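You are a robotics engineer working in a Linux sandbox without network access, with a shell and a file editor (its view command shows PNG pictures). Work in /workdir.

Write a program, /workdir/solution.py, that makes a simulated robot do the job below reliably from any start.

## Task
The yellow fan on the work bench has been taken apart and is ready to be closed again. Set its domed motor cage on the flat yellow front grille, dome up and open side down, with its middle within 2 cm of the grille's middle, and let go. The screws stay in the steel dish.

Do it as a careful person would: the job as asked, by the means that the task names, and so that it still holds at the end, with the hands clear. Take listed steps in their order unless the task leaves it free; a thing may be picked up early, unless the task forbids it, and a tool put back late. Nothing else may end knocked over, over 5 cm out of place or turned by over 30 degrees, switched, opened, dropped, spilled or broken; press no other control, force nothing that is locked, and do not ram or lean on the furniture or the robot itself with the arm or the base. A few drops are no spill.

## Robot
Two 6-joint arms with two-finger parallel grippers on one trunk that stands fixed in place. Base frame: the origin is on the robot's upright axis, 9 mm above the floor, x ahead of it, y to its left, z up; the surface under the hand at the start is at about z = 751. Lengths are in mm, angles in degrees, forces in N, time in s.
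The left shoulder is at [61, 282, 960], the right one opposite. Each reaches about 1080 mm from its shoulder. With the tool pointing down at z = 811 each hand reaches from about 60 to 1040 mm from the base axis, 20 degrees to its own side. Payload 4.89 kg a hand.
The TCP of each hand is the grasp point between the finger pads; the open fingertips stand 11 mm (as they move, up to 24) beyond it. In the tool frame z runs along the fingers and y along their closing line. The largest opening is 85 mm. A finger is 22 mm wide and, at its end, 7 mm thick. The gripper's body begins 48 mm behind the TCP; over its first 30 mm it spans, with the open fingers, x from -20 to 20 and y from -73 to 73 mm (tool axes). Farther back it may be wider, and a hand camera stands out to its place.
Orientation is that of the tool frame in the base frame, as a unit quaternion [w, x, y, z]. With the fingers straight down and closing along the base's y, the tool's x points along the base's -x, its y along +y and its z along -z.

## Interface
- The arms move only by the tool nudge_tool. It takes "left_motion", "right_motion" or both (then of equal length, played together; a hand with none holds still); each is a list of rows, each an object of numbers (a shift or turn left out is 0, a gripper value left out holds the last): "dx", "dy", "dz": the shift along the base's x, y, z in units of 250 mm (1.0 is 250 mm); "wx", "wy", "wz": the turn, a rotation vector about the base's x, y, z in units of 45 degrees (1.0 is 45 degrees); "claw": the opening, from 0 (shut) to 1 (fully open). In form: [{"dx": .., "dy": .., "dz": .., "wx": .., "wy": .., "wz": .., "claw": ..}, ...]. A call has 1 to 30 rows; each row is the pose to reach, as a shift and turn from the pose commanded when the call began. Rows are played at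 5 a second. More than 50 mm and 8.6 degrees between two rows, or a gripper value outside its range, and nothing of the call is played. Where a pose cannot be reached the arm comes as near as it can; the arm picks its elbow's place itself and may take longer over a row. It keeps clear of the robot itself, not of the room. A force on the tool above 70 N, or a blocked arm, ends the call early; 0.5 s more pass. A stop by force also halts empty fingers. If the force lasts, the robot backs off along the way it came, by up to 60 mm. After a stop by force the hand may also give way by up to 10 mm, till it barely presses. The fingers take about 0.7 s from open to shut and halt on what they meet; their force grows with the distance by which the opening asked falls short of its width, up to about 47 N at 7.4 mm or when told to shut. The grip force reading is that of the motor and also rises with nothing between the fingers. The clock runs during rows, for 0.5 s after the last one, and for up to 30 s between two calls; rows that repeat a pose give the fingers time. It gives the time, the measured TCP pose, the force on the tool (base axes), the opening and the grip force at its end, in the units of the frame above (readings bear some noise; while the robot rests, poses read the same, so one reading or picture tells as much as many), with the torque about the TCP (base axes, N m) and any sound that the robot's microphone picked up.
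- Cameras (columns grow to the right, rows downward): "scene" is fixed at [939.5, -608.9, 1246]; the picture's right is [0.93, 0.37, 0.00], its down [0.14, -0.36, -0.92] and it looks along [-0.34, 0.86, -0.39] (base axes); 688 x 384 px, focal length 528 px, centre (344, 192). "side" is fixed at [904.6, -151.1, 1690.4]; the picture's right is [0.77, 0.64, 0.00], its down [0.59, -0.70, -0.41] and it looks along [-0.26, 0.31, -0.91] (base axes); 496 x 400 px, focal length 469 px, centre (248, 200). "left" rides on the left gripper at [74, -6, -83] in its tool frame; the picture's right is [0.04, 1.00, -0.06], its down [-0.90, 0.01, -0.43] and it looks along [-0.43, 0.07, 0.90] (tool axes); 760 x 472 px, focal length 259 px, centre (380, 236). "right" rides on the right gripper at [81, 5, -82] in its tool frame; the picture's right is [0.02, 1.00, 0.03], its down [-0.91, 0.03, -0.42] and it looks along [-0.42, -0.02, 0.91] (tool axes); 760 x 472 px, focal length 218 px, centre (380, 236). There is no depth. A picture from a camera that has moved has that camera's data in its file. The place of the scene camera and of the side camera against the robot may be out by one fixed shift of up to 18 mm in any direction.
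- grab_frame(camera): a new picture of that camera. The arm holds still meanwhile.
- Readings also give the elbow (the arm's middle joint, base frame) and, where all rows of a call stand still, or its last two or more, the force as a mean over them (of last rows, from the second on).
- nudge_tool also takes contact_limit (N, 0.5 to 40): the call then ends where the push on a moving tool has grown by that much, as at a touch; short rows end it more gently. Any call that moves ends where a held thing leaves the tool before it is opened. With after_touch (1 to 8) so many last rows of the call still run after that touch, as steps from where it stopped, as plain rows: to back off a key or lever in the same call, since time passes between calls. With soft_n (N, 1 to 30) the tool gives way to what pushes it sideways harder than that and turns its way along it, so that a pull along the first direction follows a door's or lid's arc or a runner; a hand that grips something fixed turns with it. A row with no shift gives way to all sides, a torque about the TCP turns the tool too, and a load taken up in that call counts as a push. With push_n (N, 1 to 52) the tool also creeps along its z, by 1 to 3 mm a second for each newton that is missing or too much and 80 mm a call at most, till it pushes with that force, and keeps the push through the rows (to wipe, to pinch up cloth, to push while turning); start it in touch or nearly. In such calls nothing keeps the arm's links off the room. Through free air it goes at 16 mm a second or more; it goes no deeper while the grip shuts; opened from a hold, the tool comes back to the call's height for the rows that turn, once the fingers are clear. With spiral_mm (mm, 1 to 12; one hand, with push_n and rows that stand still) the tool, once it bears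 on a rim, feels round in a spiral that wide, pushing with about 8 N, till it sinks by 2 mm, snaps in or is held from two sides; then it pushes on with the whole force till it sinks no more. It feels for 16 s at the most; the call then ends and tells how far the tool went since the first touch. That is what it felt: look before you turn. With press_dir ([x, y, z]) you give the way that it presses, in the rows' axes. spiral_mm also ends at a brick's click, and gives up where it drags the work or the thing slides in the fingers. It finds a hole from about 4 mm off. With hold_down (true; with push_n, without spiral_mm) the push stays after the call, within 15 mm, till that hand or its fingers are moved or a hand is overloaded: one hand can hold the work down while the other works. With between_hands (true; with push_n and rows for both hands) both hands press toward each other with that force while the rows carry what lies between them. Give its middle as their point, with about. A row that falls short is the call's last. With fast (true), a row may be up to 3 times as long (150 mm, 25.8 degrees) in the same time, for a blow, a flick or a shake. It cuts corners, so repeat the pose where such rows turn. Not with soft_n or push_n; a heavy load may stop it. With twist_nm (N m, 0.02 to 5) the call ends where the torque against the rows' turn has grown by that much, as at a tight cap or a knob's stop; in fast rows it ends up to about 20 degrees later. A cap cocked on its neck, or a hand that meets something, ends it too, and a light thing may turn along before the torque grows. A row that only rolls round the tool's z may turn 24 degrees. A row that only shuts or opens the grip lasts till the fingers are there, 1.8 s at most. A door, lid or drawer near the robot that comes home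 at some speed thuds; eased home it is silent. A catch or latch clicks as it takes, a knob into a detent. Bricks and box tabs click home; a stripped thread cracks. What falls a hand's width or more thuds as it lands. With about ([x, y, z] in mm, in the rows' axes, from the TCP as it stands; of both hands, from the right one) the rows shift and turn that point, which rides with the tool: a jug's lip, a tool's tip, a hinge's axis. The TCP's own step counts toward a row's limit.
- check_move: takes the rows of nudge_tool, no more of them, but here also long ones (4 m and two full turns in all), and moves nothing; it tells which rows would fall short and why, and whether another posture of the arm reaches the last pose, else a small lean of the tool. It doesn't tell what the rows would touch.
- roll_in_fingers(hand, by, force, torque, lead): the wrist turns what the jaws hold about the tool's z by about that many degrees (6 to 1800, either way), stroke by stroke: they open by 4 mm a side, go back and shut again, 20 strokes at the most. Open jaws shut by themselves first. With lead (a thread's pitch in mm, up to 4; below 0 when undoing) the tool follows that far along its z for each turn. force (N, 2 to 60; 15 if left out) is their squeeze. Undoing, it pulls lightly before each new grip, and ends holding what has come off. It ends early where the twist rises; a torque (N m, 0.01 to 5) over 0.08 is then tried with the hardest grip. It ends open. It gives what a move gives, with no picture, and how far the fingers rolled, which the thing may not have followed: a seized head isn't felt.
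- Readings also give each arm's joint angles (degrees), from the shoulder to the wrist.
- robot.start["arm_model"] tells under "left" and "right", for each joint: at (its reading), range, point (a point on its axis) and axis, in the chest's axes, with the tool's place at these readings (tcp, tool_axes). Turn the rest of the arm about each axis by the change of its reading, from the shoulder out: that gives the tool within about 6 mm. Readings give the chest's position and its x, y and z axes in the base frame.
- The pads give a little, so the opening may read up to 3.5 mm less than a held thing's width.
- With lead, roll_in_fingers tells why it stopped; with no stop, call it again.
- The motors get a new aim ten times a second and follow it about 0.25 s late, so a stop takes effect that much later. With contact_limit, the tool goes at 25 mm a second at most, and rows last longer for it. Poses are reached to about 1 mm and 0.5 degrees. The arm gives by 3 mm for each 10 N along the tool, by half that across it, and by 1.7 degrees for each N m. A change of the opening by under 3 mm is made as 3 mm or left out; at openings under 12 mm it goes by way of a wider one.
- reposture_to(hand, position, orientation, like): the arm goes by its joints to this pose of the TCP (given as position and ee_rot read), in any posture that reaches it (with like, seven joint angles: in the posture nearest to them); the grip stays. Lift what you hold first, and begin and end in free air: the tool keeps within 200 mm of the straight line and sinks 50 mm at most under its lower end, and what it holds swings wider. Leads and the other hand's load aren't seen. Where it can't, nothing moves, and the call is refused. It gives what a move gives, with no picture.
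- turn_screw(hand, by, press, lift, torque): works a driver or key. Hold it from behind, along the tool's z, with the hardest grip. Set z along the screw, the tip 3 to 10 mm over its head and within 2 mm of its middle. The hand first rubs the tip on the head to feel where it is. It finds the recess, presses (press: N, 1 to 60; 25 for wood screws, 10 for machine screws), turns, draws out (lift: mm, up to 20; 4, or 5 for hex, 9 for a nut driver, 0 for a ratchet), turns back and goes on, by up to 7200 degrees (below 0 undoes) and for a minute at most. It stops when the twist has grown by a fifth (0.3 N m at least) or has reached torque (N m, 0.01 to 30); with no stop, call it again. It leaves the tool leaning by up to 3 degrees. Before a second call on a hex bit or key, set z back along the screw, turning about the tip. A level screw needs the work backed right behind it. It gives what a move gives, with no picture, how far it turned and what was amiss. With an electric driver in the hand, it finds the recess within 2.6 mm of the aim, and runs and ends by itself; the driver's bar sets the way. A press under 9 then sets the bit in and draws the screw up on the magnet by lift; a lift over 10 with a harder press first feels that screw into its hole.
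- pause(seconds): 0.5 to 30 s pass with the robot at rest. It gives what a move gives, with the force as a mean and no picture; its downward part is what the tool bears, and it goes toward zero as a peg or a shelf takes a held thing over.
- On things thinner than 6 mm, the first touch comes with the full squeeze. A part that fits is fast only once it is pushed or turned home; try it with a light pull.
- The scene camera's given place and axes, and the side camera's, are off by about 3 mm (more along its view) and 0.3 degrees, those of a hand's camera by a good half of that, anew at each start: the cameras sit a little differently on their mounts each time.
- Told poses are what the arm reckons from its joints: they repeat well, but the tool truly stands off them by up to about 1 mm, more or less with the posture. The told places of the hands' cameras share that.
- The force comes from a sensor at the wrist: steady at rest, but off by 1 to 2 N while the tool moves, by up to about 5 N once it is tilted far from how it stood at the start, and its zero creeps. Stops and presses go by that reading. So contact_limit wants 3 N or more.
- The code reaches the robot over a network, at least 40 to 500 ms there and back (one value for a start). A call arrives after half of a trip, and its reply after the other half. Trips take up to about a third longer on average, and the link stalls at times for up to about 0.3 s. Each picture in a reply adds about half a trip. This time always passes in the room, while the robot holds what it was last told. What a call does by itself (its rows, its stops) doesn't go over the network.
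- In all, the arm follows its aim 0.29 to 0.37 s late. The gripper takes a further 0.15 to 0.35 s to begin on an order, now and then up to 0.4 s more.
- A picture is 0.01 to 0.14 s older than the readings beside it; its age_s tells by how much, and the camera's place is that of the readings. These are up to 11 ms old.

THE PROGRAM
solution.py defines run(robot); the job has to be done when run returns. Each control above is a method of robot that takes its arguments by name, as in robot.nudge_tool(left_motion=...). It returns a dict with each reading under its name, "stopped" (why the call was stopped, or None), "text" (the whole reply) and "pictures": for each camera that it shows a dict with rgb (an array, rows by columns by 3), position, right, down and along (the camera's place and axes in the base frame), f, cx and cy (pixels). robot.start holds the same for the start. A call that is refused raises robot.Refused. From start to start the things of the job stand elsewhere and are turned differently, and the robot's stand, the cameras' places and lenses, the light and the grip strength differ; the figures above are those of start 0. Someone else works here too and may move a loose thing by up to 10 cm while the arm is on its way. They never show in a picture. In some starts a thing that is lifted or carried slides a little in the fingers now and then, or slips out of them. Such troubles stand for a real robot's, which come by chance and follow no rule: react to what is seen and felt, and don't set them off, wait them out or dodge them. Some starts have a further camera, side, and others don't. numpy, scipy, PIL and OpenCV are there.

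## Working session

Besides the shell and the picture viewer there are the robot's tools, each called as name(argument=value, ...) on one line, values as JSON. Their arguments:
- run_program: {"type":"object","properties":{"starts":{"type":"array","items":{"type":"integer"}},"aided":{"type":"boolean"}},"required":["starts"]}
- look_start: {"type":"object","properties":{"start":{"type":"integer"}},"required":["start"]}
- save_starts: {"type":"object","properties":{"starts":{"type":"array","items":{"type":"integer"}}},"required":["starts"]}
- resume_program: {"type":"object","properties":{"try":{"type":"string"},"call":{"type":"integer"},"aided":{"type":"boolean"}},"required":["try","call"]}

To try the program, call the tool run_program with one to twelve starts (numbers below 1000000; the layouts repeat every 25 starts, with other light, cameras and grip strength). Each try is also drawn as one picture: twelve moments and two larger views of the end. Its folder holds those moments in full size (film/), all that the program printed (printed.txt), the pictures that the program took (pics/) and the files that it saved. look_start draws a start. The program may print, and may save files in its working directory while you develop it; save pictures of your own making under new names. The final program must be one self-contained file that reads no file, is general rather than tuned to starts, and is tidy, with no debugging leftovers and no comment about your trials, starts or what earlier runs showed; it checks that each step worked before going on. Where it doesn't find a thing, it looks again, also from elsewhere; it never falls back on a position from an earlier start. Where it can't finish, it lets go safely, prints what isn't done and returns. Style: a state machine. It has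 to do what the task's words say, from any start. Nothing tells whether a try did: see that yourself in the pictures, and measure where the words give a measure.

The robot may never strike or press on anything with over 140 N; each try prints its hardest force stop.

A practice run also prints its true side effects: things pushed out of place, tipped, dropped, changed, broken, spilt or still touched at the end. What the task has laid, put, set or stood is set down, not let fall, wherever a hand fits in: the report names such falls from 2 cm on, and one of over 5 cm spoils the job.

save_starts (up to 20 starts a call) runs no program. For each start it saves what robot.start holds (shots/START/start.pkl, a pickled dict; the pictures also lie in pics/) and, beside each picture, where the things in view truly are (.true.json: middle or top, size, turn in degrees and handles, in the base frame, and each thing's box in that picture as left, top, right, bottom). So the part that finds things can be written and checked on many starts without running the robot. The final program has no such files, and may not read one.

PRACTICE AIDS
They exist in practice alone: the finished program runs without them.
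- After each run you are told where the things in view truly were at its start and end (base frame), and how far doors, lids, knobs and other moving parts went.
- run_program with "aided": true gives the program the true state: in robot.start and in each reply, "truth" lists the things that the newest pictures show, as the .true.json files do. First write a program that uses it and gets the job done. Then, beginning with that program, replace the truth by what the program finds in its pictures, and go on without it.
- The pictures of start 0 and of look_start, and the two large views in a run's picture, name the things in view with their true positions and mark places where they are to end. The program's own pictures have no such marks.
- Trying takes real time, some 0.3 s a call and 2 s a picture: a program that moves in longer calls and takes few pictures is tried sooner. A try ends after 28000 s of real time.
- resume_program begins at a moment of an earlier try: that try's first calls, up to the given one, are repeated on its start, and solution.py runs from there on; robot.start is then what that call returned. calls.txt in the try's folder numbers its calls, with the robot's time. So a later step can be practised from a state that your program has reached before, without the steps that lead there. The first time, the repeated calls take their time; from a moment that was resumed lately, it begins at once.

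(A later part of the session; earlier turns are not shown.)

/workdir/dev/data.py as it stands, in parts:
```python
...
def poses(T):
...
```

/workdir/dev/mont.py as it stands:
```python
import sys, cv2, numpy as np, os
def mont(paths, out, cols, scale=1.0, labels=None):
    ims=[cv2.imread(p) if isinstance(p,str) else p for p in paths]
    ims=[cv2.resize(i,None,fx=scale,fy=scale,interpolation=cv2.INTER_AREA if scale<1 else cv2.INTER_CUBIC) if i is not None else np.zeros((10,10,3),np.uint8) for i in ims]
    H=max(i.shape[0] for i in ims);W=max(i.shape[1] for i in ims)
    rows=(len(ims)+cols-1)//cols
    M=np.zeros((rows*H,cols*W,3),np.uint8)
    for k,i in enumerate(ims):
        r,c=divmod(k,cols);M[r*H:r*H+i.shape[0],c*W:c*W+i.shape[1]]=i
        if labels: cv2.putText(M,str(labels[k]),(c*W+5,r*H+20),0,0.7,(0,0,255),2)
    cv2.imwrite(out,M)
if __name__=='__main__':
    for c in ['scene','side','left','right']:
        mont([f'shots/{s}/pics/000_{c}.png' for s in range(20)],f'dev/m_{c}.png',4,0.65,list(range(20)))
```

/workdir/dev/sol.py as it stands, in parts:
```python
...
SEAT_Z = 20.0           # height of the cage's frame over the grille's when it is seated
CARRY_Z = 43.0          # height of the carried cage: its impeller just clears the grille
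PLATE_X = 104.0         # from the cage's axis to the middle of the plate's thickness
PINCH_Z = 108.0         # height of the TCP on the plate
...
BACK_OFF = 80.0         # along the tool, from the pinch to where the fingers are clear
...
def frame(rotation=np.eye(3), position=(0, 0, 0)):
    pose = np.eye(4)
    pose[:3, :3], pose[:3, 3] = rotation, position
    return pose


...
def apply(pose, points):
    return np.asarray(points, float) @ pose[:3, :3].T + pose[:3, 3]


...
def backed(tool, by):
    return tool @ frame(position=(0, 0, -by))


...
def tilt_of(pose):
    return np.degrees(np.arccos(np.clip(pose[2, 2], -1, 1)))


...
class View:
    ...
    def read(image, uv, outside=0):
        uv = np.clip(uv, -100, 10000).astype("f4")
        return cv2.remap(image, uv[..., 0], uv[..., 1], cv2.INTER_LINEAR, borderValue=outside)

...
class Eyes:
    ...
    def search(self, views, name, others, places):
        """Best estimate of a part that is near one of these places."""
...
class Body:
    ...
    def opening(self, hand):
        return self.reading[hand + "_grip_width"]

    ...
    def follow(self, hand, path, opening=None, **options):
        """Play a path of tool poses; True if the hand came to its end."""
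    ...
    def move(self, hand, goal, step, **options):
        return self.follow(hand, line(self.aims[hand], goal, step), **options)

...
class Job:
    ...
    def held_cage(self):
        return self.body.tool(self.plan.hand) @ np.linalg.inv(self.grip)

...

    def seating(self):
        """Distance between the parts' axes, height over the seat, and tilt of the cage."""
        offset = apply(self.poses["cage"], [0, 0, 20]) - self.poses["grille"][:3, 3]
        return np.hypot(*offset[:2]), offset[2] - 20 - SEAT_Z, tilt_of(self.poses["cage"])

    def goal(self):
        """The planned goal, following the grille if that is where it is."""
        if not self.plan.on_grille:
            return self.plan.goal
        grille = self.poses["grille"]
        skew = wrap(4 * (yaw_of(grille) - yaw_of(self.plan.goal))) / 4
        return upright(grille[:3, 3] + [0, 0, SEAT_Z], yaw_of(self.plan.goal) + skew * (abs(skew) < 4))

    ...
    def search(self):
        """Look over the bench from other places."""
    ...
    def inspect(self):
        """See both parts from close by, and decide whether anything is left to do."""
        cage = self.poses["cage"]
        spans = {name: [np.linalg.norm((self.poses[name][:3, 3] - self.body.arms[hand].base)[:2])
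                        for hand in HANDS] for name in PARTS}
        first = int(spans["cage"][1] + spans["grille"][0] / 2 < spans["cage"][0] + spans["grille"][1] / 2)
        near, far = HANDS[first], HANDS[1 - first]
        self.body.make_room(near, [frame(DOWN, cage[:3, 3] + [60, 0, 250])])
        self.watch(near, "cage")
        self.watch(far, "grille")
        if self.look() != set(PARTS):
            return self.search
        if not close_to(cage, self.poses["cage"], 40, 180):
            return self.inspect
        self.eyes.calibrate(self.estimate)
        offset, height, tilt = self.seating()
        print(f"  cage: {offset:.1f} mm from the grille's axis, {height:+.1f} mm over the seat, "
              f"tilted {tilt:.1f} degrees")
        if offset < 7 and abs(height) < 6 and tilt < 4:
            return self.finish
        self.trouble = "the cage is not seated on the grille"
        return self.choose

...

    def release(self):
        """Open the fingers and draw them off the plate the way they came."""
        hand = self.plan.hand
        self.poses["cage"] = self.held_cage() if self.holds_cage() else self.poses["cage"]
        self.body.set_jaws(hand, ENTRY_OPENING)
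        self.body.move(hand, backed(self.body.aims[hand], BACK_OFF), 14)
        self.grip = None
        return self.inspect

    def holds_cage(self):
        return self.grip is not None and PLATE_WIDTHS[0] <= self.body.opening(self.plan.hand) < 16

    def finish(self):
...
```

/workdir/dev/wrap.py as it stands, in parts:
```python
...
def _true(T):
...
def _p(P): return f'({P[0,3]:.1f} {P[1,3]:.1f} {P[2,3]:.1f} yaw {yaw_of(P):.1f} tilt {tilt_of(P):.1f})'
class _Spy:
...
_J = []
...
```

run_program(starts=[0], aided=true)

```text
start 0: the program ran to its end; ended at 69 s after 50 calls; force stops 0; side effects: none; picture: runs/004_start0/film.png
truly, at the start (base frame, mm): desk fan motor cage middle [672.0, -36.0, 821.0], turned -31.0 degrees; desk fan middle [947.0, 219.0, 767.0], turned -128.0 degrees; desk fan switch middle [679.0, -13.0, 884.0], slid to 0.0 (shut 0.0, open 12.0); sponge middle [566.0, -301.0, 767.0]; desk fan cord middle [734.0, -148.0, 772.0]; desk fan impeller middle [677.0, -28.0, 775.0], turned to -0.0 degrees (shut 0.0, open 360.0)
truly, at the end (base frame, mm): desk fan motor cage middle [944.0, 216.0, 837.0], turned -38.0 degrees; desk fan middle [951.0, 224.0, 767.0], turned -129.0 degrees; desk fan switch middle [953.0, 236.0, 901.0], slid to 0.0 (shut 0.0, open 12.0); desk fan impeller middle [951.0, 224.0, 792.0], turned to -10.4 degrees (shut 0.0, open 360.0); tester screwdriver middle [1108.0, 312.0, 759.0], turned -49.0 degrees; desk fan cord middle [803.0, -69.0, 783.0]; desk fan plug middle [859.0, -63.0, 758.0], turned 32.0 degrees; paint brush middle [1133.0, 377.0, 760.0], turned -50.0 degrees; screw dish middle [1249.0, 197.0, 763.0], turned -128.0 degrees
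truly, parts that move: desk fan switch slides from 0 (shut) to 12 (open) mm: 0 at the start, 0 to 0 on the way, 0 at the end; desk fan impeller turns from 0 (shut) to 360 (open) degrees: -0 at the start, -10.4 to -0 on the way, -10.4 at the end; spares drawer slides from 0 (shut) to 320 (open) mm: 0 at the start, 0 to 0 on the way, 0 at the end
=8.0 roll=-16.7  
      see cage (797.7 81.9 788.4 yaw -128.3 tilt 3.2) 0.89 err [ 2.6 -1.6 -1.6] -0.3 true tilt 3.3 cpu 0.8
      see grille (948.3 215.8 753.2 yaw 51.6 tilt 0.2) 0.89 err [ 1.3 -3.2  2.2] -0.4 true tilt 0.0 cpu 0.8
      plug [859.0, -63.0, 758.0]
      #30 nudge t=43.9 left n=16 p=[866.9, 145.9, 913.4] F=[-0.1, 0.4, -4.0] T=[-0.3, 0.28, -0.05] w=8.0 roll=-29.4  
state: align
      #31 nudge t=50.0 right n=22 p=[861.2, -44.8, 1147.1] F=[1.1, -1.5, -0.6] T=[0.21, 0.08, 0.15] w=85.1 roll=-18.5  
      #32 nudge t=51.8 right n=4 p=[893.5, -11.7, 1149.1] F=[1.3, -1.6, -0.5] T=[0.21, 0.09, 0.18] w=85.1 roll=-18.1  
      see cage (947.2 216.4 796.9 yaw -128.4 tilt 0.6) 0.89 err [ 2.2 -0.6 -1.1] -0.4 true tilt 0.0 cpu 0.3
      see grille (948.8 217.6 749.7 yaw 51.4 tilt 0.2) 0.91 err [ 1.8 -1.4 -1.3] -0.6 true tilt 0.0 cpu 0.3
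      plug [859.0, -63.0, 758.0]
      #37 nudge t=54.2 left n=1 p=[868.7, 147.0, 910.4] F=[0.4, 0.4, -4.4] T=[-0.34, 0.34, -0.08] w=8.0 roll=-30.0  
state: align
      see cage (948.3 216.4 792.5 yaw -128.8 tilt 0.3) 0.89 err [ 2.5 -1.6 -0.5] -0.8 true tilt 0.6 cpu 0.3
      see grille (948.8 217.6 749.8 yaw 51.5 tilt 0.2) 0.92 err [ 1.8 -1.4 -1.2] -0.5 true tilt 0.0 cpu 0.3
      plug [859.0, -63.0, 758.0]
state: lower
      #42 nudge t=60.3 left n=21 p=[869.4, 146.8, 884.6] F=[-0.5, 0.2, -2.8] T=[-0.21, 0.19, -0.04] w=8.0 roll=-30.1 stopped in row 20 (left hand): the force on the tool changed by as much as was asked; the commanded pose now lies on the row's line, as far along as the tool got 
      #43 pause t=61.5 left n=0 p=[869.6, 147.4, 885.5] F=[0.5, -0.1, -2.3] T=[-0.05, 0.15, -0.07] w=8.0 roll=-29.8  
  stopped -1.3 mm over the seat
state: release
      #44 nudge t=62.9 left n=1 p=[869.1, 147.2, 884.7] F=[-0.1, -1.0, 0.4] T=[-0.05, 0.08, -0.08] w=21.1 roll=-29.8  
      #45 nudge t=65.4 left n=9 p=[844.3, 166.0, 958.6] F=[0.3, 0.4, -0.8] T=[-0.07, 0.0, -0.07] w=21.6 roll=-31.0  
state: inspect
      #46 nudge t=67.7 left n=7 p=[905.4, 193.3, 1047.5] F=[0.1, 0.5, -0.2] T=[-0.09, 0.0, -0.08] w=85.1 roll=-9.0  
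      see cage (953.8 224.1 767.1 yaw -128.7 tilt 2.0) 0.93 err [ 2.4 -0.5 -0.9] -0.7 true tilt 2.1 cpu 0.3
      see grille (953.0 223.0 751.0 yaw 51.5 tilt 0.1) 0.89 err [ 2. -1.  0.] 0.5 true tilt 0.0 cpu 0.3
      plug [859.0, -63.0, 758.0]
  cage: 0.7 mm from the grille's axis, -3.9 mm over the seat, tilted 2.0 degrees
state: finish
Done: the motor cage is seated on the grille and the hands are clear.
```

```bash
cd /workdir && cut -c1-230 runs/004_start0/printed.txt | head -60
```

```text
state: survey
      see cage (677.6 -30.0 751.1 yaw -120.6 tilt 0.2) 0.92 err [ 0.6 -2.   0.1] 0.4 true tilt 0.0 cpu 0.7
      see grille (946.3 215.8 754.8 yaw 51.8 tilt 0.1) 0.92 err [-0.7 -3.2  3.8] -0.2 true tilt 0.0 cpu 0.7
state: inspect
      #1 nudge t=3.5 right n=10 p=[726.2, -31.6, 1019.2] F=[-0.1, -0.3, 0.0] T=[0.02, -0.02, -0.02] w=85.1 roll=-10.3  
      #2 nudge t=7.1 left n=14 p=[930.9, 224.9, 985.2] F=[0.1, 0.7, 0.0] T=[-0.12, 0.02, -0.09] w=85.1 roll=-9.0  
      see cage (679.0 -27.8 747.7 yaw -120.6 tilt 0.3) 0.93 err [ 2.   0.2 -3.3] 0.4 true tilt 0.0 cpu 0.3
      see grille (948.0 217.3 751.8 yaw 51.5 tilt 0.1) 0.96 err [ 1.  -1.7  0.8] -0.5 true tilt 0.0 cpu 0.3
      plug [859.0, -63.0, 758.0]
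  cage: 364.0 mm from the grille's axis, -24.1 mm over the seat, tilted 0.3 degrees
state: choose
      plan [-1] left side -1 lean 20 flip 1 turn -8 goalyaw -128 cost 0.2 on_grille True
state: approach
      #7 nudge t=13.8 right n=22 p=[390.1, -524.7, 1110.3] F=[0.7, -0.1, -0.4] T=[0.01, 0.11, 0.0] w=85.1 roll=-40.6  
      #8 nudge t=18.0 left n=17 p=[588.5, -97.0, 930.4] F=[0.4, 0.6, -0.5] T=[-0.11, 0.05, -0.07] w=21.1 roll=3.8  
      see cage (679.5 -28.9 749.6 yaw -120.7 tilt 0.2) 0.89 err [ 2.5 -0.9 -1.4] 0.3 true tilt 0.0 cpu 0.3
      see grille (947.9 216.1 752.1 yaw 52.1 tilt 0.2) 0.87 err [ 0.9 -2.9  1.1] 0.1 true tilt 0.0 cpu 0.3
      plug [859.0, -63.0, 758.0]
state: pinch
      #13 nudge t=20.5 left n=1 p=[590.2, -97.3, 932.2] F=[0.0, 0.6, -0.5] T=[-0.11, 0.0, -0.07] w=21.1 roll=3.2  
      #14 pause t=21.6 left n=0 p=[590.3, -97.4, 932.2] F=[0.2, 0.5, -0.8] T=[-0.1, 0.02, -0.06] w=21.1 roll=3.2  
      #15 nudge t=26.4 left n=20 p=[613.5, -111.3, 857.6] F=[0.3, 0.5, 0.1] T=[-0.08, 0.05, -0.03] w=21.1 roll=3.1  
      #16 nudge t=28.0 left n=1 p=[613.5, -111.2, 857.5] F=[0.3, 0.5, -0.1] T=[-0.07, 0.05, -0.03] w=8.0 roll=3.1  
      #17 pause t=29.2 left n=0 p=[613.5, -111.2, 857.5] F=[0.2, 0.4, -0.1] T=[-0.05, 0.03, -0.02] w=8.0 roll=3.1  
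state: lift
      #18 nudge t=31.4 left n=7 p=[613.3, -111.4, 902.8] F=[0.3, 0.4, -4.5] T=[-0.36, 0.28, -0.07] w=8.0 roll=3.1  
      #19 pause t=32.6 left n=0 p=[613.4, -111.4, 902.8] F=[0.6, 0.5, -4.5] T=[-0.37, 0.31, -0.08] w=8.0 roll=3.1  
      see cage (682.8 -31.4 792.7 yaw -121.0 tilt 0.4) 0.89 err [ 3.  -0.2 -2.3] -0.0 true tilt 0.8 cpu 0.3
      see grille (949.7 215.6 754.7 yaw 51.8 tilt 0.2) 0.92 err [ 2.7 -3.4  3.7] -0.2 true tilt 0.0 cpu 0.3
      plug [859.0, -63.0, 758.0]
state: turn
      #24 nudge t=35.2 left n=2 p=[603.4, -103.4, 907.4] F=[0.3, 0.4, -4.4] T=[-0.31, 0.3, -0.05] w=8.0 roll=-4.4  
state: carry
      #25 nudge t=38.0 left n=10 p=[722.7, 7.8, 907.6] F=[-0.1, 0.2, -4.2] T=[-0.3, 0.27, -0.03] w=8.0 roll=-16.7  
      see cage (797.7 81.9 788.4 yaw -128.3 tilt 3.2) 0.89 err [ 2.6 -1.6 -1.6] -0.3 true tilt 3.3 cpu 0.8
      see grille (948.3 215.8 753.2 yaw 51.6 tilt 0.2) 0.89 err [ 1.3 -3.2  2.2] -0.4 true tilt 0.0 cpu 0.8
      plug [859.0, -63.0, 758.0]
      #30 nudge t=43.9 left n=16 p=[866.9, 145.9, 913.4] F=[-0.1, 0.4, -4.0] T=[-0.3, 0.28, -0.05] w=8.0 roll=-29.4  
state: align
      #31 nudge t=50.0 right n=22 p=[861.2, -44.8, 1147.1] F=[1.1, -1.5, -0.6] T=[0.21, 0.08, 0.15] w=85.1 roll=-18.5  
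      #32 nudge t=51.8 right n=4 p=[893.5, -11.7, 1149.1] F=[1.3, -1.6, -0.5] T=[0.21, 0.09, 0.18] w=85.1 roll=-18.1  
      see cage (947.2 216.4 796.9 yaw -128.4 tilt 0.6) 0.89 err [ 2.2 -0.6 -1.1] -0.4 true tilt 0.0 cpu 0.3
      see grille (948.8 217.6 749.7 yaw 51.4 tilt 0.2) 0.91 err [ 1.8 -1.4 -1.3] -0.6 true tilt 0.0 cpu 0.3
      plug [859.0, -63.0, 758.0]
      #37 nudge t=54.2 left n=1 p=[868.7, 147.0, 910.4] F=[0.4, 0.4, -4.4] T=[-0.34, 0.34, -0.08] w=8.0 roll=-30.0  
state: align
      see cage (948.3 216.4 792.5 yaw -128.8 tilt 0.3) 0.89 err [ 2.5 -1.6 -0.5] -0.8 true tilt 0.6 cpu 0.3
      see grille (948.8 217.6 749.8 yaw 51.5 tilt 0.2) 0.92 err [ 1.8 -1.4 -1.2] -0.5 true tilt 0.0 cpu 0.3
      plug [859.0, -63.0, 758.0]
state: lower
      #42 nudge t=60.3 left n=21 p=[869.4, 146.8, 884.6] F=[-0.5, 0.2, -2.8] T=[-0.21, 0.19, -0.04] w=8.0 roll=-30.1 stopped in row 20 (left hand): the force on the tool changed by as much as was asked; the commanded pose now lies
      #43 pause t=61.5 left n=0 p=[869.6, 147.4, 885.5] F=[0.5, -0.1, -2.3] T=[-0.05, 0.15, -0.07] w=8.0 roll=-29.8  
  stopped -1.3 mm over the seat
state: release
      #44 nudge t=62.9 left n=1 p=[869.1, 147.2, 884.7] F=[-0.1, -1.0, 0.4] T=[-0.05, 0.08, -0.08] w=21.1 roll=-29.8  
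      #45 nudge t=65.4 left n=9 p=[844.3, 166.0, 958.6] F=[0.3, 0.4, -0.8] T=[-0.07, 0.0, -0.07] w=21.6 roll=-31.0  
state: inspect
      #46 nudge t=67.7 left n=7 p=[905.4, 193.3, 1047.5] F=[0.1, 0.5, -0.2] T=[-0.09, 0.0, -0.08] w=85.1 roll=-9.0  
      see cage (953.8 224.1 767.1 yaw -128.7 tilt 2.0) 0.93 err [ 2.4 -0.5 -0.9] -0.7 true tilt 2.1 cpu 0.3
      see grille (953.0 223.0 751.0 yaw 51.5 tilt 0.1) 0.89 err [ 2. -1.  0.] 0.5 true tilt 0.0 cpu 0.3
```

View /workdir/runs/004_start0/film.png

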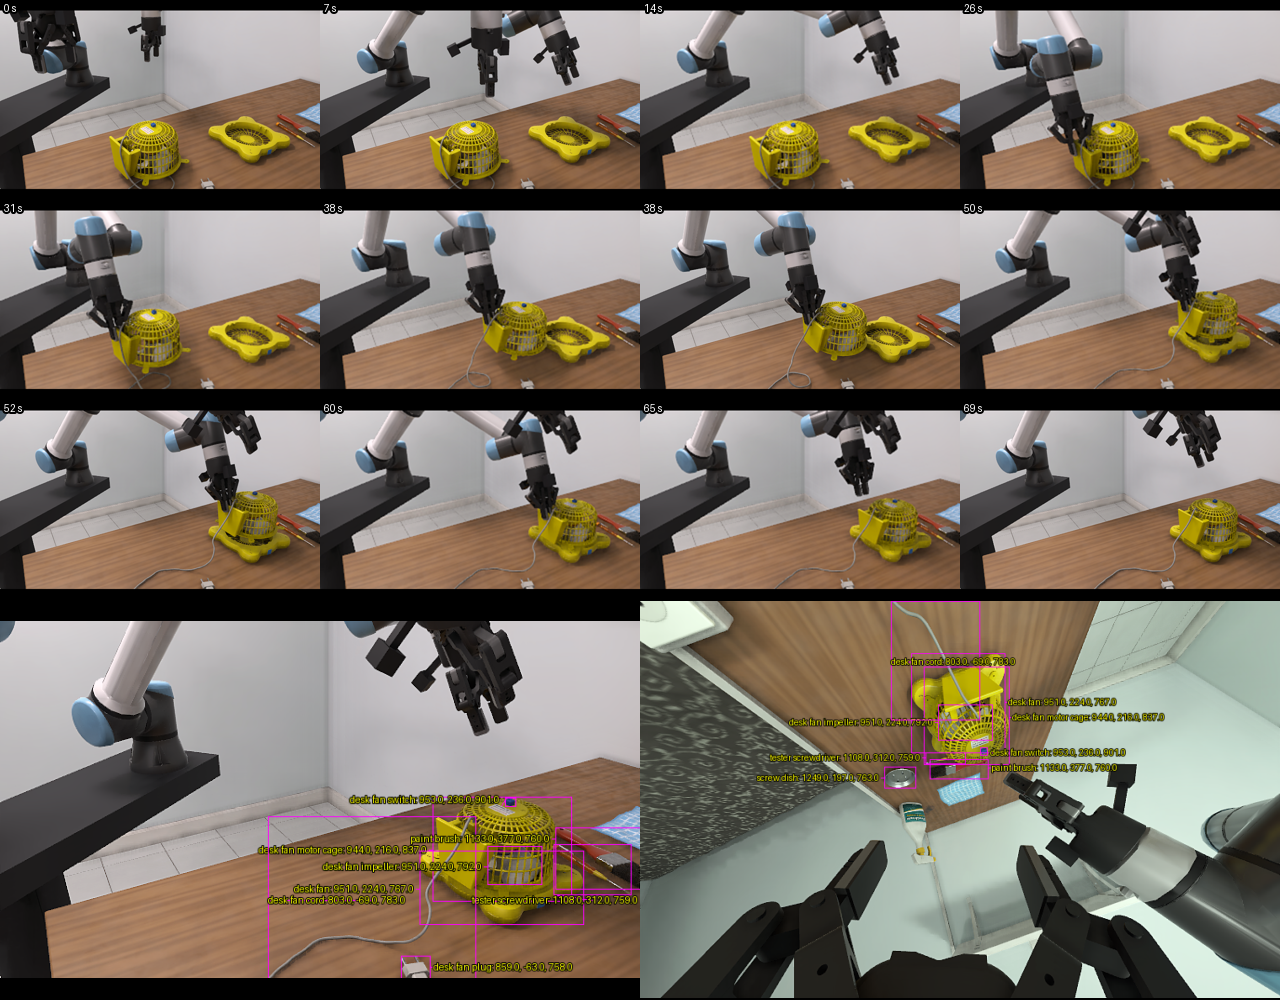

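```bash
cd /workdir && sed -n 38,48p runs/004_start0/calls.txt | cut -c1-200; cat > dev/exp_tail.py <<'E'
def run(robot):
    r=_Spy(robot)
    class J: plan=None
    _J[:]=[J]
    def show(cam='left'):
        r.T={}; r.grab_frame(camera=cam); T=_true(r.T); print({k:_p(v) for k,v in T.items() if v is not None})
    show(); show('scene'); show('side')
    for w in (13,17,21):
        r.nudge_tool(left_motion=[{'claw':w/85}]); show()
    show('scene'); show('side')
E
cat dev/sol.py dev/wrap.py dev/exp_tail.py > solution.py
```

```text
38 54.4 s grab_frame
39 54.7 s grab_frame
40 55.0 s grab_frame
41 55.3 s grab_frame
42 60.3 s nudge_tool
43 61.5 s pause
44 62.9 s nudge_tool
45 65.4 s nudge_tool
46 67.7 s nudge_tool
47 67.9 s grab_frame
48 68.2 s grab_frame
```

resume_program(try="004_start0", call=43, aided=true)

```text
start 0: the program ran to its end; ended at 69 s after 11 calls; force stops 0; side effects: fan back is still touched; picture: runs/005_start0/film.png
truly, at the start (base frame, mm): desk fan motor cage middle [672.0, -36.0, 821.0], turned -31.0 degrees; desk fan middle [947.0, 219.0, 767.0], turned -128.0 degrees; desk fan switch middle [679.0, -13.0, 884.0], slid to 0.0 (shut 0.0, open 12.0); sponge middle [566.0, -301.0, 767.0]; desk fan cord middle [734.0, -148.0, 772.0]; desk fan impeller middle [677.0, -28.0, 775.0], turned to -0.0 degrees (shut 0.0, open 360.0)
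truly, at the end (base frame, mm): desk fan motor cage middle [944.0, 215.0, 837.0], turned -38.0 degrees; desk fan middle [951.0, 223.0, 767.0], turned -129.0 degrees; desk fan switch middle [952.0, 235.0, 901.0], slid to 0.0 (shut 0.0, open 12.0); desk fan impeller middle [951.0, 223.0, 792.0], turned to -10.3 degrees (shut 0.0, open 360.0); desk fan plug middle [859.0, -63.0, 758.0], turned 32.0 degrees; desk fan cord middle [803.0, -69.0, 783.0]; tester screwdriver middle [1108.0, 312.0, 759.0], turned -49.0 degrees; paint brush middle [1133.0, 377.0, 760.0], turned -50.0 degrees; screw dish middle [1249.0, 197.0, 763.0], turned -128.0 degrees
truly, parts that move: desk fan switch slides from 0 (shut) to 12 (open) mm: 0 at the start, 0 to 0 on the way, 0 at the end; desk fan impeller turns from 0 (shut) to 360 (open) degrees: -0 at the start, -10.4 to -0 on the way, -10.3 at the end; spares drawer slides from 0 (shut) to 320 (open) mm: 0 at the start, 0 to 0 on the way, 0 at the end
{'cage': '(947.0 220.2 770.0 yaw -128.0 tilt 0.6)', 'grille': '(948.0 219.0 751.0 yaw -128.0 tilt 0.0)'}
{'cage': '(947.0 220.2 770.0 yaw -128.0 tilt 0.6)', 'grille': '(948.0 219.0 751.0 yaw -128.0 tilt 0.0)'}
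{'cage': '(947.0 220.2 770.0 yaw -128.0 tilt 0.6)', 'grille': '(948.0 219.0 751.0 yaw -128.0 tilt 0.0)'}
      #4 nudge t=63.8 left n=1 p=[869.0, 146.5, 884.2] F=[-1.1, -1.9, -0.6] T=[-0.05, 0.05, -0.09] w=13.1 roll=-29.8  
{'cage': '(948.4 221.6 768.0 yaw -128.0 tilt 2.1)', 'grille': '(948.0 221.0 751.0 yaw -128.0 tilt 0.0)'}
      #6 nudge t=65.6 left n=1 p=[869.1, 146.8, 884.4] F=[-0.8, -0.6, -0.3] T=[-0.11, -0.01, -0.09] w=16.8 roll=-29.9  
{'cage': '(950.4 222.6 768.0 yaw -128.0 tilt 2.1)', 'grille': '(950.0 222.0 751.0 yaw -128.0 tilt 0.0)'}
      #8 nudge t=67.7 left n=1 p=[868.9, 146.6, 884.5] F=[-0.6, -0.8, 0.1] T=[-0.08, 0.03, -0.08] w=20.8 roll=-29.9  
{'cage': '(951.4 224.6 768.0 yaw -128.0 tilt 2.1)', 'grille': '(951.0 223.0 751.0 yaw -129.0 tilt 0.0)'}
{'cage': '(951.4 224.6 768.0 yaw -128.0 tilt 2.1)', 'grille': '(951.0 223.0 751.0 yaw -129.0 tilt 0.0)'}
{'cage': '(951.4 224.6 768.0 yaw -128.0 tilt 2.1)', 'grille': '(951.0 223.0 751.0 yaw -129.0 tilt 0.0)'}
```

```bash
cd /workdir && ls runs/005_start0/pics | head -30; python - <<'E'
import sys,glob,cv2
sys.path.insert(0,'dev')
from mont import mont
L=sorted(glob.glob('runs/005_start0/pics/*_left.png'));S=sorted(glob.glob('runs/005_start0/pics/*_scene.png'));D=sorted(glob.glob('runs/005_start0/pics/*_side.png'))
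print(L,S,D)
ims=[cv2.imread(p)[100:420,250:570] for p in (L[-4],L[-1])]+[cv2.resize(cv2.imread(p)[150:310,450:610],None,fx=2,fy=2,interpolation=cv2.INTER_CUBIC) for p in (S[-2],S[-1])]
mont(ims,'dev/a.png',2,2.2)
E
```

```text
055_left.json
055_left.png
056_scene.json
056_scene.png
057_side.json
057_side.png
059_left.json
059_left.png
061_left.json
061_left.png
064_left.json
064_left.png
065_scene.json
065_scene.png
066_side.json
066_side.png
['runs/005_start0/pics/055_left.png', 'runs/005_start0/pics/059_left.png', 'runs/005_start0/pics/061_left.png', 'runs/005_start0/pics/064_left.png'] ['runs/005_start0/pics/056_scene.png', 'runs/005_start0/pics/065_scene.png'] ['runs/005_start0/pics/057_side.png', 'runs/005_start0/pics/066_side.png']
```

View /workdir/dev/a.png

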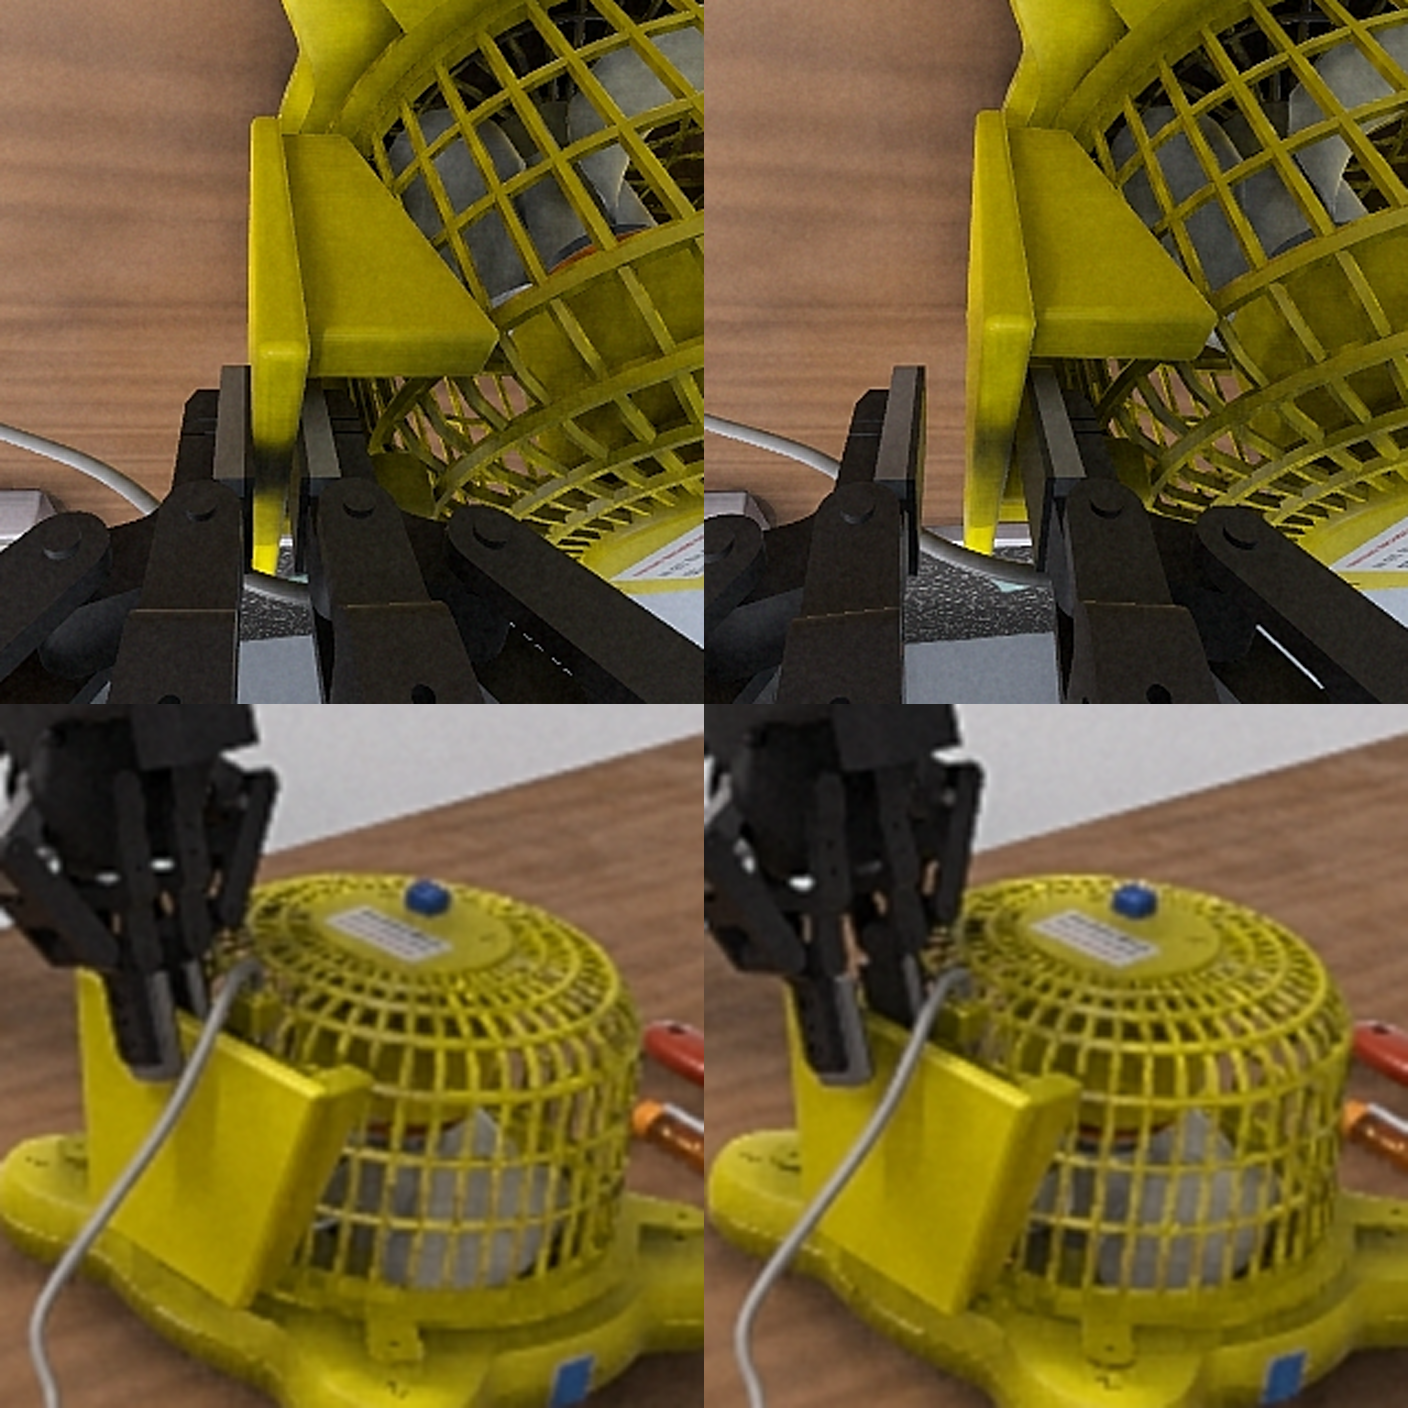

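```bash
cd /workdir && grep -n "" runs/003_start0/printed.txt | cut -c1-260 | sed -n '5,24p;52,80p'; ls runs/004_start0/pics | tr '\n' ' '
```

```text
5:left 5.0 [578.3, -90.2, 961.9] [ -5.6 -19.4 -30.7] F [0.1, 0.6, -0.1] T [-0.1, 0.03, -0.07] w 85.1 0.1 [34.2, 27.0, 0.0, 90.9, 137.7, 90.9, 3.0] None []
6:left 7.2 [592.9, -98.6, 915.7] [ -5.  -19.8 -30.9] F [0.2, 0.2, 0.2] T [-0.04, 0.05, -0.04] w 20.0 0.0 [34.3, 32.0, 0.0, 90.6, 142.8, 91.5, 2.9] None []
7:left 8.2 [592.9, -98.6, 915.7] [ -5.  -19.8 -30.9] F [0.2, 0.4, 0.0] T [-0.05, 0.04, -0.05] w 20.0 0.2 [34.3, 32.0, 0.0, 90.6, 142.8, 91.5, 2.9] None []
8:left 12.0 [610.9, -109.4, 859.2] [ -5.2 -19.4 -30.8] F [0.1, 0.1, -0.1] T [-0.03, 0.02, -0.04] w 20.0 0.1 [34.1, 38.7, 0.0, 88.8, 147.3, 91.1, 2.8] None []
9:    {'name': 'desk fan motor cage', 'centre': [672.0, -36.0, 821.0], 'yaw': -30.0, 'tilt': 0, 'foot_top_z': [763.0, 879.0]}
10:    {'name': 'desk fan impeller', 'centre': [677.0, -28.0, 775.0], 'axis': [0.0, 0.0, 1.0], 'pivot': [677.0, -28.0, 770.0], 'now': -0.8}
11:    {'name': 'desk fan', 'centre': [947.0, 219.0, 767.0], 'yaw': -128.0, 'tilt': 0, 'foot_top_z': [751.0, 783.0]}
12:left 14.2 [610.7, -109.4, 859.2] [ -5.2 -19.4 -30.2] F [-0.6, 0.3, -0.1] T [-0.08, 0.05, 0.0] w 8.0 46.6 [34.2, 38.7, 0.0, 88.8, 147.3, 91.2, 3.4] None []
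13:left 15.6 [610.7, -109.4, 859.2] [ -5.2 -19.4 -30.2] F [-0.5, 0.4, -0.1] T [-0.1, 0.09, 0.0] w 8.0 47.2 [34.2, 38.7, 0.0, 88.7, 147.2, 91.2, 3.5] None []
14:    {'name': 'desk fan motor cage', 'centre': [672.0, -36.0, 821.0], 'yaw': -30.0, 'tilt': 0, 'foot_top_z': [763.0, 879.0]}
15:    {'name': 'desk fan impeller', 'centre': [677.0, -28.0, 775.0], 'axis': [0.0, 0.0, 1.0], 'pivot': [677.0, -28.0, 770.0], 'now': -0.8}
16:    {'name': 'desk fan', 'centre': [947.0, 219.0, 767.0], 'yaw': -128.0, 'tilt': 0, 'foot_top_z': [751.0, 783.0]}
17:left 17.4 [610.7, -109.4, 859.2] [ -5.2 -19.4 -30.2] F [-0.5, 0.5, 0.0] T [-0.12, 0.11, 0.01] w 8.0 46.6 [34.2, 38.7, 0.0, 88.7, 147.2, 91.2, 3.5] None []
18:left 18.7 [610.7, -109.5, 879.5] [ -5.9 -19.2 -31. ] F [0.5, 0.8, -4.3] T [-0.39, 0.32, -0.09] w 8.0 46.3 [33.9, 37.0, 0.0, 88.2, 145.2, 90.4, 2.5] None []
19:    {'name': 'desk fan motor cage', 'centre': [674.0, -38.0, 840.0], 'yaw': -31.0, 'tilt': 1, 'foot_top_z': [780.0, 899.0]}
20:    {'name': 'desk fan impeller', 'centre': [678.0, -30.0, 793.0], 'axis': [0.01, 0.01, 1.0], 'pivot': [678.0, -30.0, 789.0], 'now': 2.2}
21:    {'name': 'desk fan', 'centre': [947.0, 219.0, 767.0], 'yaw': -128.0, 'tilt': 0, 'foot_top_z': [751.0, 783.0]}
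22:left 20.6 [610.4, -109.2, 908.8] [ -5.2 -19.7 -30.7] F [0.4, 0.3, -4.5] T [-0.35, 0.29, -0.07] w 8.0 46.8 [34.2, 34.8, 0.0, 87.1, 142.0, 91.3, 3.0] None []
23:    {'name': 'desk fan motor cage', 'centre': [673.0, -36.0, 870.0], 'yaw': -31.0, 'tilt': 0, 'foot_top_z': [811.0, 928.0]}
24:    {'name': 'desk fan impeller', 'centre': [678.0, -29.0, 824.0], 'axis': [0.0, 0.01, 1.0], 'pivot': [678.0, -29.0, 819.0], 'now': 2.2}
52:    {'name': 'desk fan motor cage', 'centre': [943.0, 210.0, 843.0], 'yaw': -38.0, 'tilt': 0, 'foot_top_z': [785.0, 902.0]}
53:    {'name': 'desk fan impeller', 'centre': [949.0, 217.0, 797.0], 'axis': [0.0, 0.0, 1.0], 'pivot': [949.0, 217.0, 792.0], 'now': 3.1}
54:    {'name': 'desk fan', 'centre': [947.0, 219.0, 767.0], 'yaw': -128.0, 'tilt': 0, 'foot_top_z': [751.0, 783.0]}
55:left 42.9 [870.7, 146.3, 879.5] [ -6.2 -19.  -37.5] F [0.3, 0.3, -3.0] T [-0.17, 0.2, -0.03] w 8.0 46.9 [6.9, 48.1, 0.0, 66.8, 132.1, 80.3, -29.6] None []
56:left 44.0 [870.6, 146.3, 879.5] [ -6.2 -19.  -37.5] F [0.0, 0.0, -3.0] T [-0.15, 0.19, -0.03] w 8.0 46.8 [6.8, 48.1, 0.0, 66.8, 132.1, 80.2, -29.6] None []
57:    {'name': 'desk fan motor cage', 'centre': [942.0, 211.0, 841.0], 'yaw': -38.0, 'tilt': 0, 'foot_top_z': [782.0, 899.0]}
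58:    {'name': 'desk fan impeller', 'centre': [948.0, 218.0, 795.0], 'axis': [0.01, 0.0, 1.0], 'pivot': [948.0, 218.0, 790.0], 'now': 3.1}
59:    {'name': 'desk fan', 'centre': [947.0, 219.0, 767.0], 'yaw': -128.0, 'tilt': 0, 'foot_top_z': [751.0, 783.0]}
60:left 45.3 [871.3, 146.9, 878.8] [ -6.6 -19.2 -37.8] F [-1.1, -0.1, 1.1] T [-0.04, 0.14, 0.04] w 8.0 46.3 [6.7, 48.2, 0.0, 67.0, 132.5, 79.8, -29.9] None []
61:left 46.6 [871.3, 147.0, 878.8] [ -6.8 -19.3 -37.8] F [-1.2, -0.1, 2.4] T [0.07, -0.01, 0.11] w 8.0 46.9 [6.6, 48.2, 0.0, 67.1, 132.5, 79.6, -30.0] None []
62:    {'name': 'desk fan motor cage', 'centre': [943.0, 211.0, 840.0], 'yaw': -38.0, 'tilt': 0, 'foot_top_z': [783.0, 898.0]}
63:    {'name': 'desk fan impeller', 'centre': [949.0, 218.0, 795.0], 'axis': [0.0, 0.0, 1.0], 'pivot': [949.0, 218.0, 790.0], 'now': 3.1}
64:    {'name': 'desk fan', 'centre': [948.0, 219.0, 767.0], 'yaw': -128.0, 'tilt': 0, 'foot_top_z': [751.0, 783.0]}
65:left 49.1 [870.9, 147.2, 878.8] [ -6.9 -19.5 -37.8] F [-0.2, 0.3, 0.0] T [-0.06, 0.0, -0.03] w 20.3 0.1 [6.6, 48.0, 0.0, 67.4, 132.9, 79.5, -30.0] None []
66:    {'name': 'desk fan motor cage', 'centre': [943.0, 211.0, 840.0], 'yaw': -38.0, 'tilt': 0, 'foot_top_z': [783.0, 898.0]}
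67:    {'name': 'desk fan impeller', 'centre': [949.0, 218.0, 795.0], 'axis': [0.0, 0.0, 1.0], 'pivot': [949.0, 218.0, 790.0], 'now': 3.1}
68:    {'name': 'desk fan', 'centre': [948.0, 219.0, 767.0], 'yaw': -128.0, 'tilt': 0, 'foot_top_z': [751.0, 783.0]}
69:left 51.6 [852.6, 160.3, 943.0] [ -6.7 -18.9 -37.8] F [0.6, 0.5, -0.6] T [-0.1, 0.08, -0.07] w 20.3 0.1 [5.8, 41.7, 0.0, 68.6, 127.0, 79.4, -30.8] None []
70:    {'name': 'desk fan motor cage', 'centre': [943.0, 211.0, 840.0], 'yaw': -38.0, 'tilt': 0, 'foot_top_z': [783.0, 898.0]}
71:    {'name': 'desk fan impeller', 'centre': [949.0, 218.0, 795.0], 'axis': [0.0, 0.0, 1.0], 'pivot': [949.0, 218.0, 790.0], 'now': 3.1}
72:    {'name': 'desk fan', 'centre': [948.0, 219.0, 767.0], 'yaw': -128.0, 'tilt': 0, 'foot_top_z': [751.0, 783.0]}
73:left 54.1 [827.1, 219.3, 1011.0] [-0.1 -0.2  0.3] F [0.4, 0.3, -0.3] T [-0.04, 0.05, -0.01] w 85.1 0.0 [4.9, 42.9, 0.0, 49.9, 93.0, 89.9, 5.3] None []
74:    {'name': 'desk fan motor cage', 'centre': [943.0, 211.0, 840.0], 'yaw': -38.0, 'tilt': 0, 'foot_top_z': [783.0, 898.0]}
75:    {'name': 'desk fan impeller', 'centre': [949.0, 218.0, 795.0], 'axis': [0.0, 0.0, 1.0], 'pivot': [949.0, 218.0, 790.0], 'now': 3.1}
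76:    {'name': 'desk fan', 'centre': [948.0, 219.0, 767.0], 'yaw': -128.0, 'tilt': 0, 'foot_top_z': [751.0, 783.0]}
000_left.json 000_left.png 000_right.json 000_right.png 000_scene.json 000_scene.png 000_side.json 000_side.png 004_scene.json 004_scene.png 005_right.json 005_right.png 006_left.json 006_left.png 007_side.json 007_side.png 011_scene.json 011_scene.png 012_right.json 012_right.png 013_left.json 013_left.png 014_side.json 014_side.png 024_scene.json 024_scene.png 025_right.json 025_right.png 026_left.json 026_left.png 027_side.json 027_side.png 031_scene.json 031_scene.png 032_right.json 032_right.png 033_left.json 033_left.png 034_side.json 034_side.png 040_scene.json 040_scene.png 041_right.json 041_right.png 042_left.json 042_left.png 043_side.json 043_side.png 045_scene.json 045_scene.png 046_right.json 046_right.png 047_left.json 047_left.png 048_side.json 048_side.png 056_scene.json 056_scene.png 057_right.json 057_right.png 058_left.json 058_left.png 059_side.json 059_side.png 
```

```bash
cd /workdir && cat > dev/exp_tail.py <<'E'
def run(robot):
    r=_Spy(robot)
    class J: plan=None
    _J[:]=[J]
    def show(cam='left'):
        r.T={}; r.grab_frame(camera=cam); T=_true(r.T); print({k:_p(v) for k,v in T.items() if v is not None}, r.T['desk fan impeller']['axis'], r.T['desk fan motor cage'].get('foot_top_z'))
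    show()
    x=np.array([-0.616,-0.788,0])
    def go(v,**k): r.nudge_tool(left_motion=[dict(dx=v[0]/250,dy=v[1]/250,dz=v[2]/250,**k)]*2); show()
    go([0,0,-2])
    go([0,0,-2])
    go(x*2,claw=14/85)
    z=np.array([24.8,-18.8,-74])/80
    go(-z*5);go(-z*5);go(-z*10);go(-z*30)
    show('scene')
E
cat dev/sol.py dev/wrap.py dev/exp_tail.py > solution.py
```

```text
(no output)
```

resume_program(try="004_start0", call=43, aided=true)

```text
start 0: the program ran to its end; ended at 73 s after 16 calls; force stops 0; side effects: none; picture: runs/006_start0/film.png
truly, at the start (base frame, mm): desk fan motor cage middle [672.0, -36.0, 821.0], turned -31.0 degrees; desk fan middle [947.0, 219.0, 767.0], turned -128.0 degrees; desk fan switch middle [679.0, -13.0, 884.0], slid to 0.0 (shut 0.0, open 12.0); sponge middle [566.0, -301.0, 767.0]; desk fan cord middle [734.0, -148.0, 772.0]; desk fan impeller middle [677.0, -28.0, 775.0], turned to -0.0 degrees (shut 0.0, open 360.0)
truly, at the end (base frame, mm): desk fan motor cage middle [941.0, 212.0, 837.0], turned -38.0 degrees; desk fan middle [948.0, 220.0, 767.0], turned -129.0 degrees; desk fan switch middle [949.0, 232.0, 901.0], slid to 0.0 (shut 0.0, open 12.0); desk fan impeller middle [948.0, 220.0, 792.0], turned to -10.4 degrees (shut 0.0, open 360.0); desk fan cord middle [802.0, -70.0, 783.0]; desk fan plug middle [859.0, -63.0, 758.0], turned 32.0 degrees; tester screwdriver middle [1108.0, 312.0, 759.0], turned -49.0 degrees; paint brush middle [1133.0, 377.0, 760.0], turned -50.0 degrees; screw dish middle [1249.0, 197.0, 763.0], turned -128.0 degrees
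truly, parts that move: desk fan switch slides from 0 (shut) to 12 (open) mm: 0 at the start, 0 to 0 on the way, 0 at the end; desk fan impeller turns from 0 (shut) to 360 (open) degrees: -0 at the start, -10.4 to -0 on the way, -10.4 at the end
{'cage': '(947.0 220.2 770.0 yaw -128.0 tilt 0.6)', 'grille': '(948.0 219.0 751.0 yaw -128.0 tilt 0.0)'} [0.0, -0.01, 1.0] [780.0, 899.0]
      #2 nudge t=63.0 left n=2 p=[869.1, 146.6, 884.1] F=[-1.1, -1.4, -0.5] T=[0.03, -0.01, -0.04] w=8.0 roll=-29.8  
{'cage': '(947.0 220.4 770.0 yaw -128.0 tilt 1.1)', 'grille': '(948.0 219.0 751.0 yaw -128.0 tilt 0.0)'} [0.0, -0.02, 1.0] [779.0, 899.0]
      #4 nudge t=64.4 left n=2 p=[869.2, 147.0, 882.4] F=[-1.9, -1.5, 0.7] T=[0.09, -0.09, -0.09] w=8.0 roll=-29.8  
{'cage': '(948.2 221.4 769.0 yaw -128.0 tilt 1.3)', 'grille': '(948.0 220.0 751.0 yaw -129.0 tilt 0.0)'} [-0.01, -0.02, 1.0] [778.0, 899.0]
      #6 nudge t=66.5 left n=2 p=[868.3, 145.7, 880.1] F=[0.3, 0.5, -0.6] T=[-0.1, 0.05, -0.06] w=14.4 roll=-29.7  
{'cage': '(948.4 221.6 768.0 yaw -128.0 tilt 2.1)', 'grille': '(948.0 220.0 751.0 yaw -129.0 tilt 0.0)'} [-0.02, -0.03, 1.0] [776.0, 899.0]
      #8 nudge t=68.0 left n=2 p=[866.4, 147.2, 885.2] F=[0.3, 0.7, -0.6] T=[-0.13, 0.04, -0.09] w=14.4 roll=-29.8  
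{'cage': '(948.4 221.6 768.0 yaw -128.0 tilt 2.1)', 'grille': '(948.0 220.0 751.0 yaw -129.0 tilt 0.0)'} [-0.02, -0.03, 1.0] [776.0, 899.0]
      #10 nudge t=69.5 left n=2 p=[864.5, 148.3, 889.7] F=[-0.2, 0.5, -0.3] T=[-0.09, -0.01, -0.07] w=14.4 roll=-29.8  
{'cage': '(948.4 221.6 768.0 yaw -128.0 tilt 2.1)', 'grille': '(948.0 220.0 751.0 yaw -129.0 tilt 0.0)'} [-0.02, -0.03, 1.0] [776.0, 899.0]
      #12 nudge t=71.0 left n=2 p=[861.6, 150.5, 899.2] F=[0.3, 0.4, -0.7] T=[-0.11, 0.03, -0.07] w=14.4 roll=-30.0  
{'cage': '(948.4 221.6 768.0 yaw -128.0 tilt 2.1)', 'grille': '(948.0 220.0 751.0 yaw -129.0 tilt 0.0)'} [-0.02, -0.03, 1.0] [776.0, 899.0]
      #14 nudge t=72.4 left n=2 p=[852.3, 158.0, 926.4] F=[0.8, 0.5, -0.6] T=[-0.11, 0.08, -0.09] w=14.4 roll=-30.5  
{'cage': '(948.4 221.6 768.0 yaw -128.0 tilt 2.1)', 'grille': '(948.0 220.0 751.0 yaw -129.0 tilt 0.0)'} [-0.02, -0.03, 1.0] [776.0, 899.0]
{'cage': '(948.4 221.6 768.0 yaw -128.0 tilt 2.1)', 'grille': '(948.0 220.0 751.0 yaw -129.0 tilt 0.0)'} [-0.02, -0.03, 1.0] [776.0, 899.0]
```

```bash
cd /workdir && python - <<'E'
s=open('dev/sol.py').read()
old=s[s.index("    def release(self):"):s.index("    def holds_cage(self):")]
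new='''    def release(self):
        """Open the fingers a little, mostly away from the dome, and draw them off the plate."""
        hand, cage = self.plan.hand, self.held_cage()
        if self.holds_cage():
            self.poses["cage"] = cage
        loose = frame(position=2.5 * cage[:3, 0]) @ self.body.aims[hand]
        self.body.follow(hand, [self.body.aims[hand], loose], max(self.body.opening(hand) + 7, 15))
        self.body.move(hand, backed(loose, BACK_OFF), 14)
        self.grip = None
        return self.inspect

'''
s=s.replace(old,new)
old=s[s.index("    def seating(self):"):s.index("    def goal(self):")]
new='''    def is_seated(self):
        """Whether the cage, as it was seen last, stands level and centred on the grille."""
        cage, grille = self.poses["cage"], self.poses["grille"]
        rim, middle = apply(cage, [[0, 0, 12], CAGE_MIDDLE]) - grille[:3, 3]
        off_axis, off_middle, height = np.hypot(*rim[:2]), np.hypot(*middle[:2]), rim[2] - 12 - SEAT_Z
        print(f"  the middles are {off_middle:.1f} mm apart, the axes {off_axis:.1f} mm; the cage is "
              f"{height:+.1f} mm over its seat and tilted by {tilt_of(cage):.1f} degrees")
        return off_middle < 16.5 and off_axis < 8 and -12 < height < 6 and tilt_of(cage) < 5

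'''
s=s.replace(old,new)
old=s[s.index("        offset, height, tilt = self.seating()"):s.index("            return self.finish")]
s=s.replace(old,"        if self.is_seated():\n")
s=s.replace('''PLATE_X = 104.0 ''','''CAGE_MIDDLE = (9, 0, 70)    # of the whole cage with its stand
PLATE_X = 104.0 ''')
open('dev/sol.py','w').write(s)
E
cat dev/sol.py dev/wrap.py > solution.py
cat > dev/summ.py <<'E'
import sys,glob,re
for d in sorted(glob.glob('runs/*'))[-int(sys.argv[1]):]:
    L=open(d+'/printed.txt').read().split('\n')
    print('==',d,' '.join(l[7:] for l in L if l.startswith('state:')))
    for l in L:
        if re.search(r'trouble|plan |stopped [+-]|Done|Not done|Error|Traceback',l) or ('middles' in l): print('    ',l.strip()[:200])
    pl=[l.strip() for l in L if 'plug [' in l]
    if pl: print('    ',pl[0],'->',pl[-1])
E
```

```text
(no output)
```

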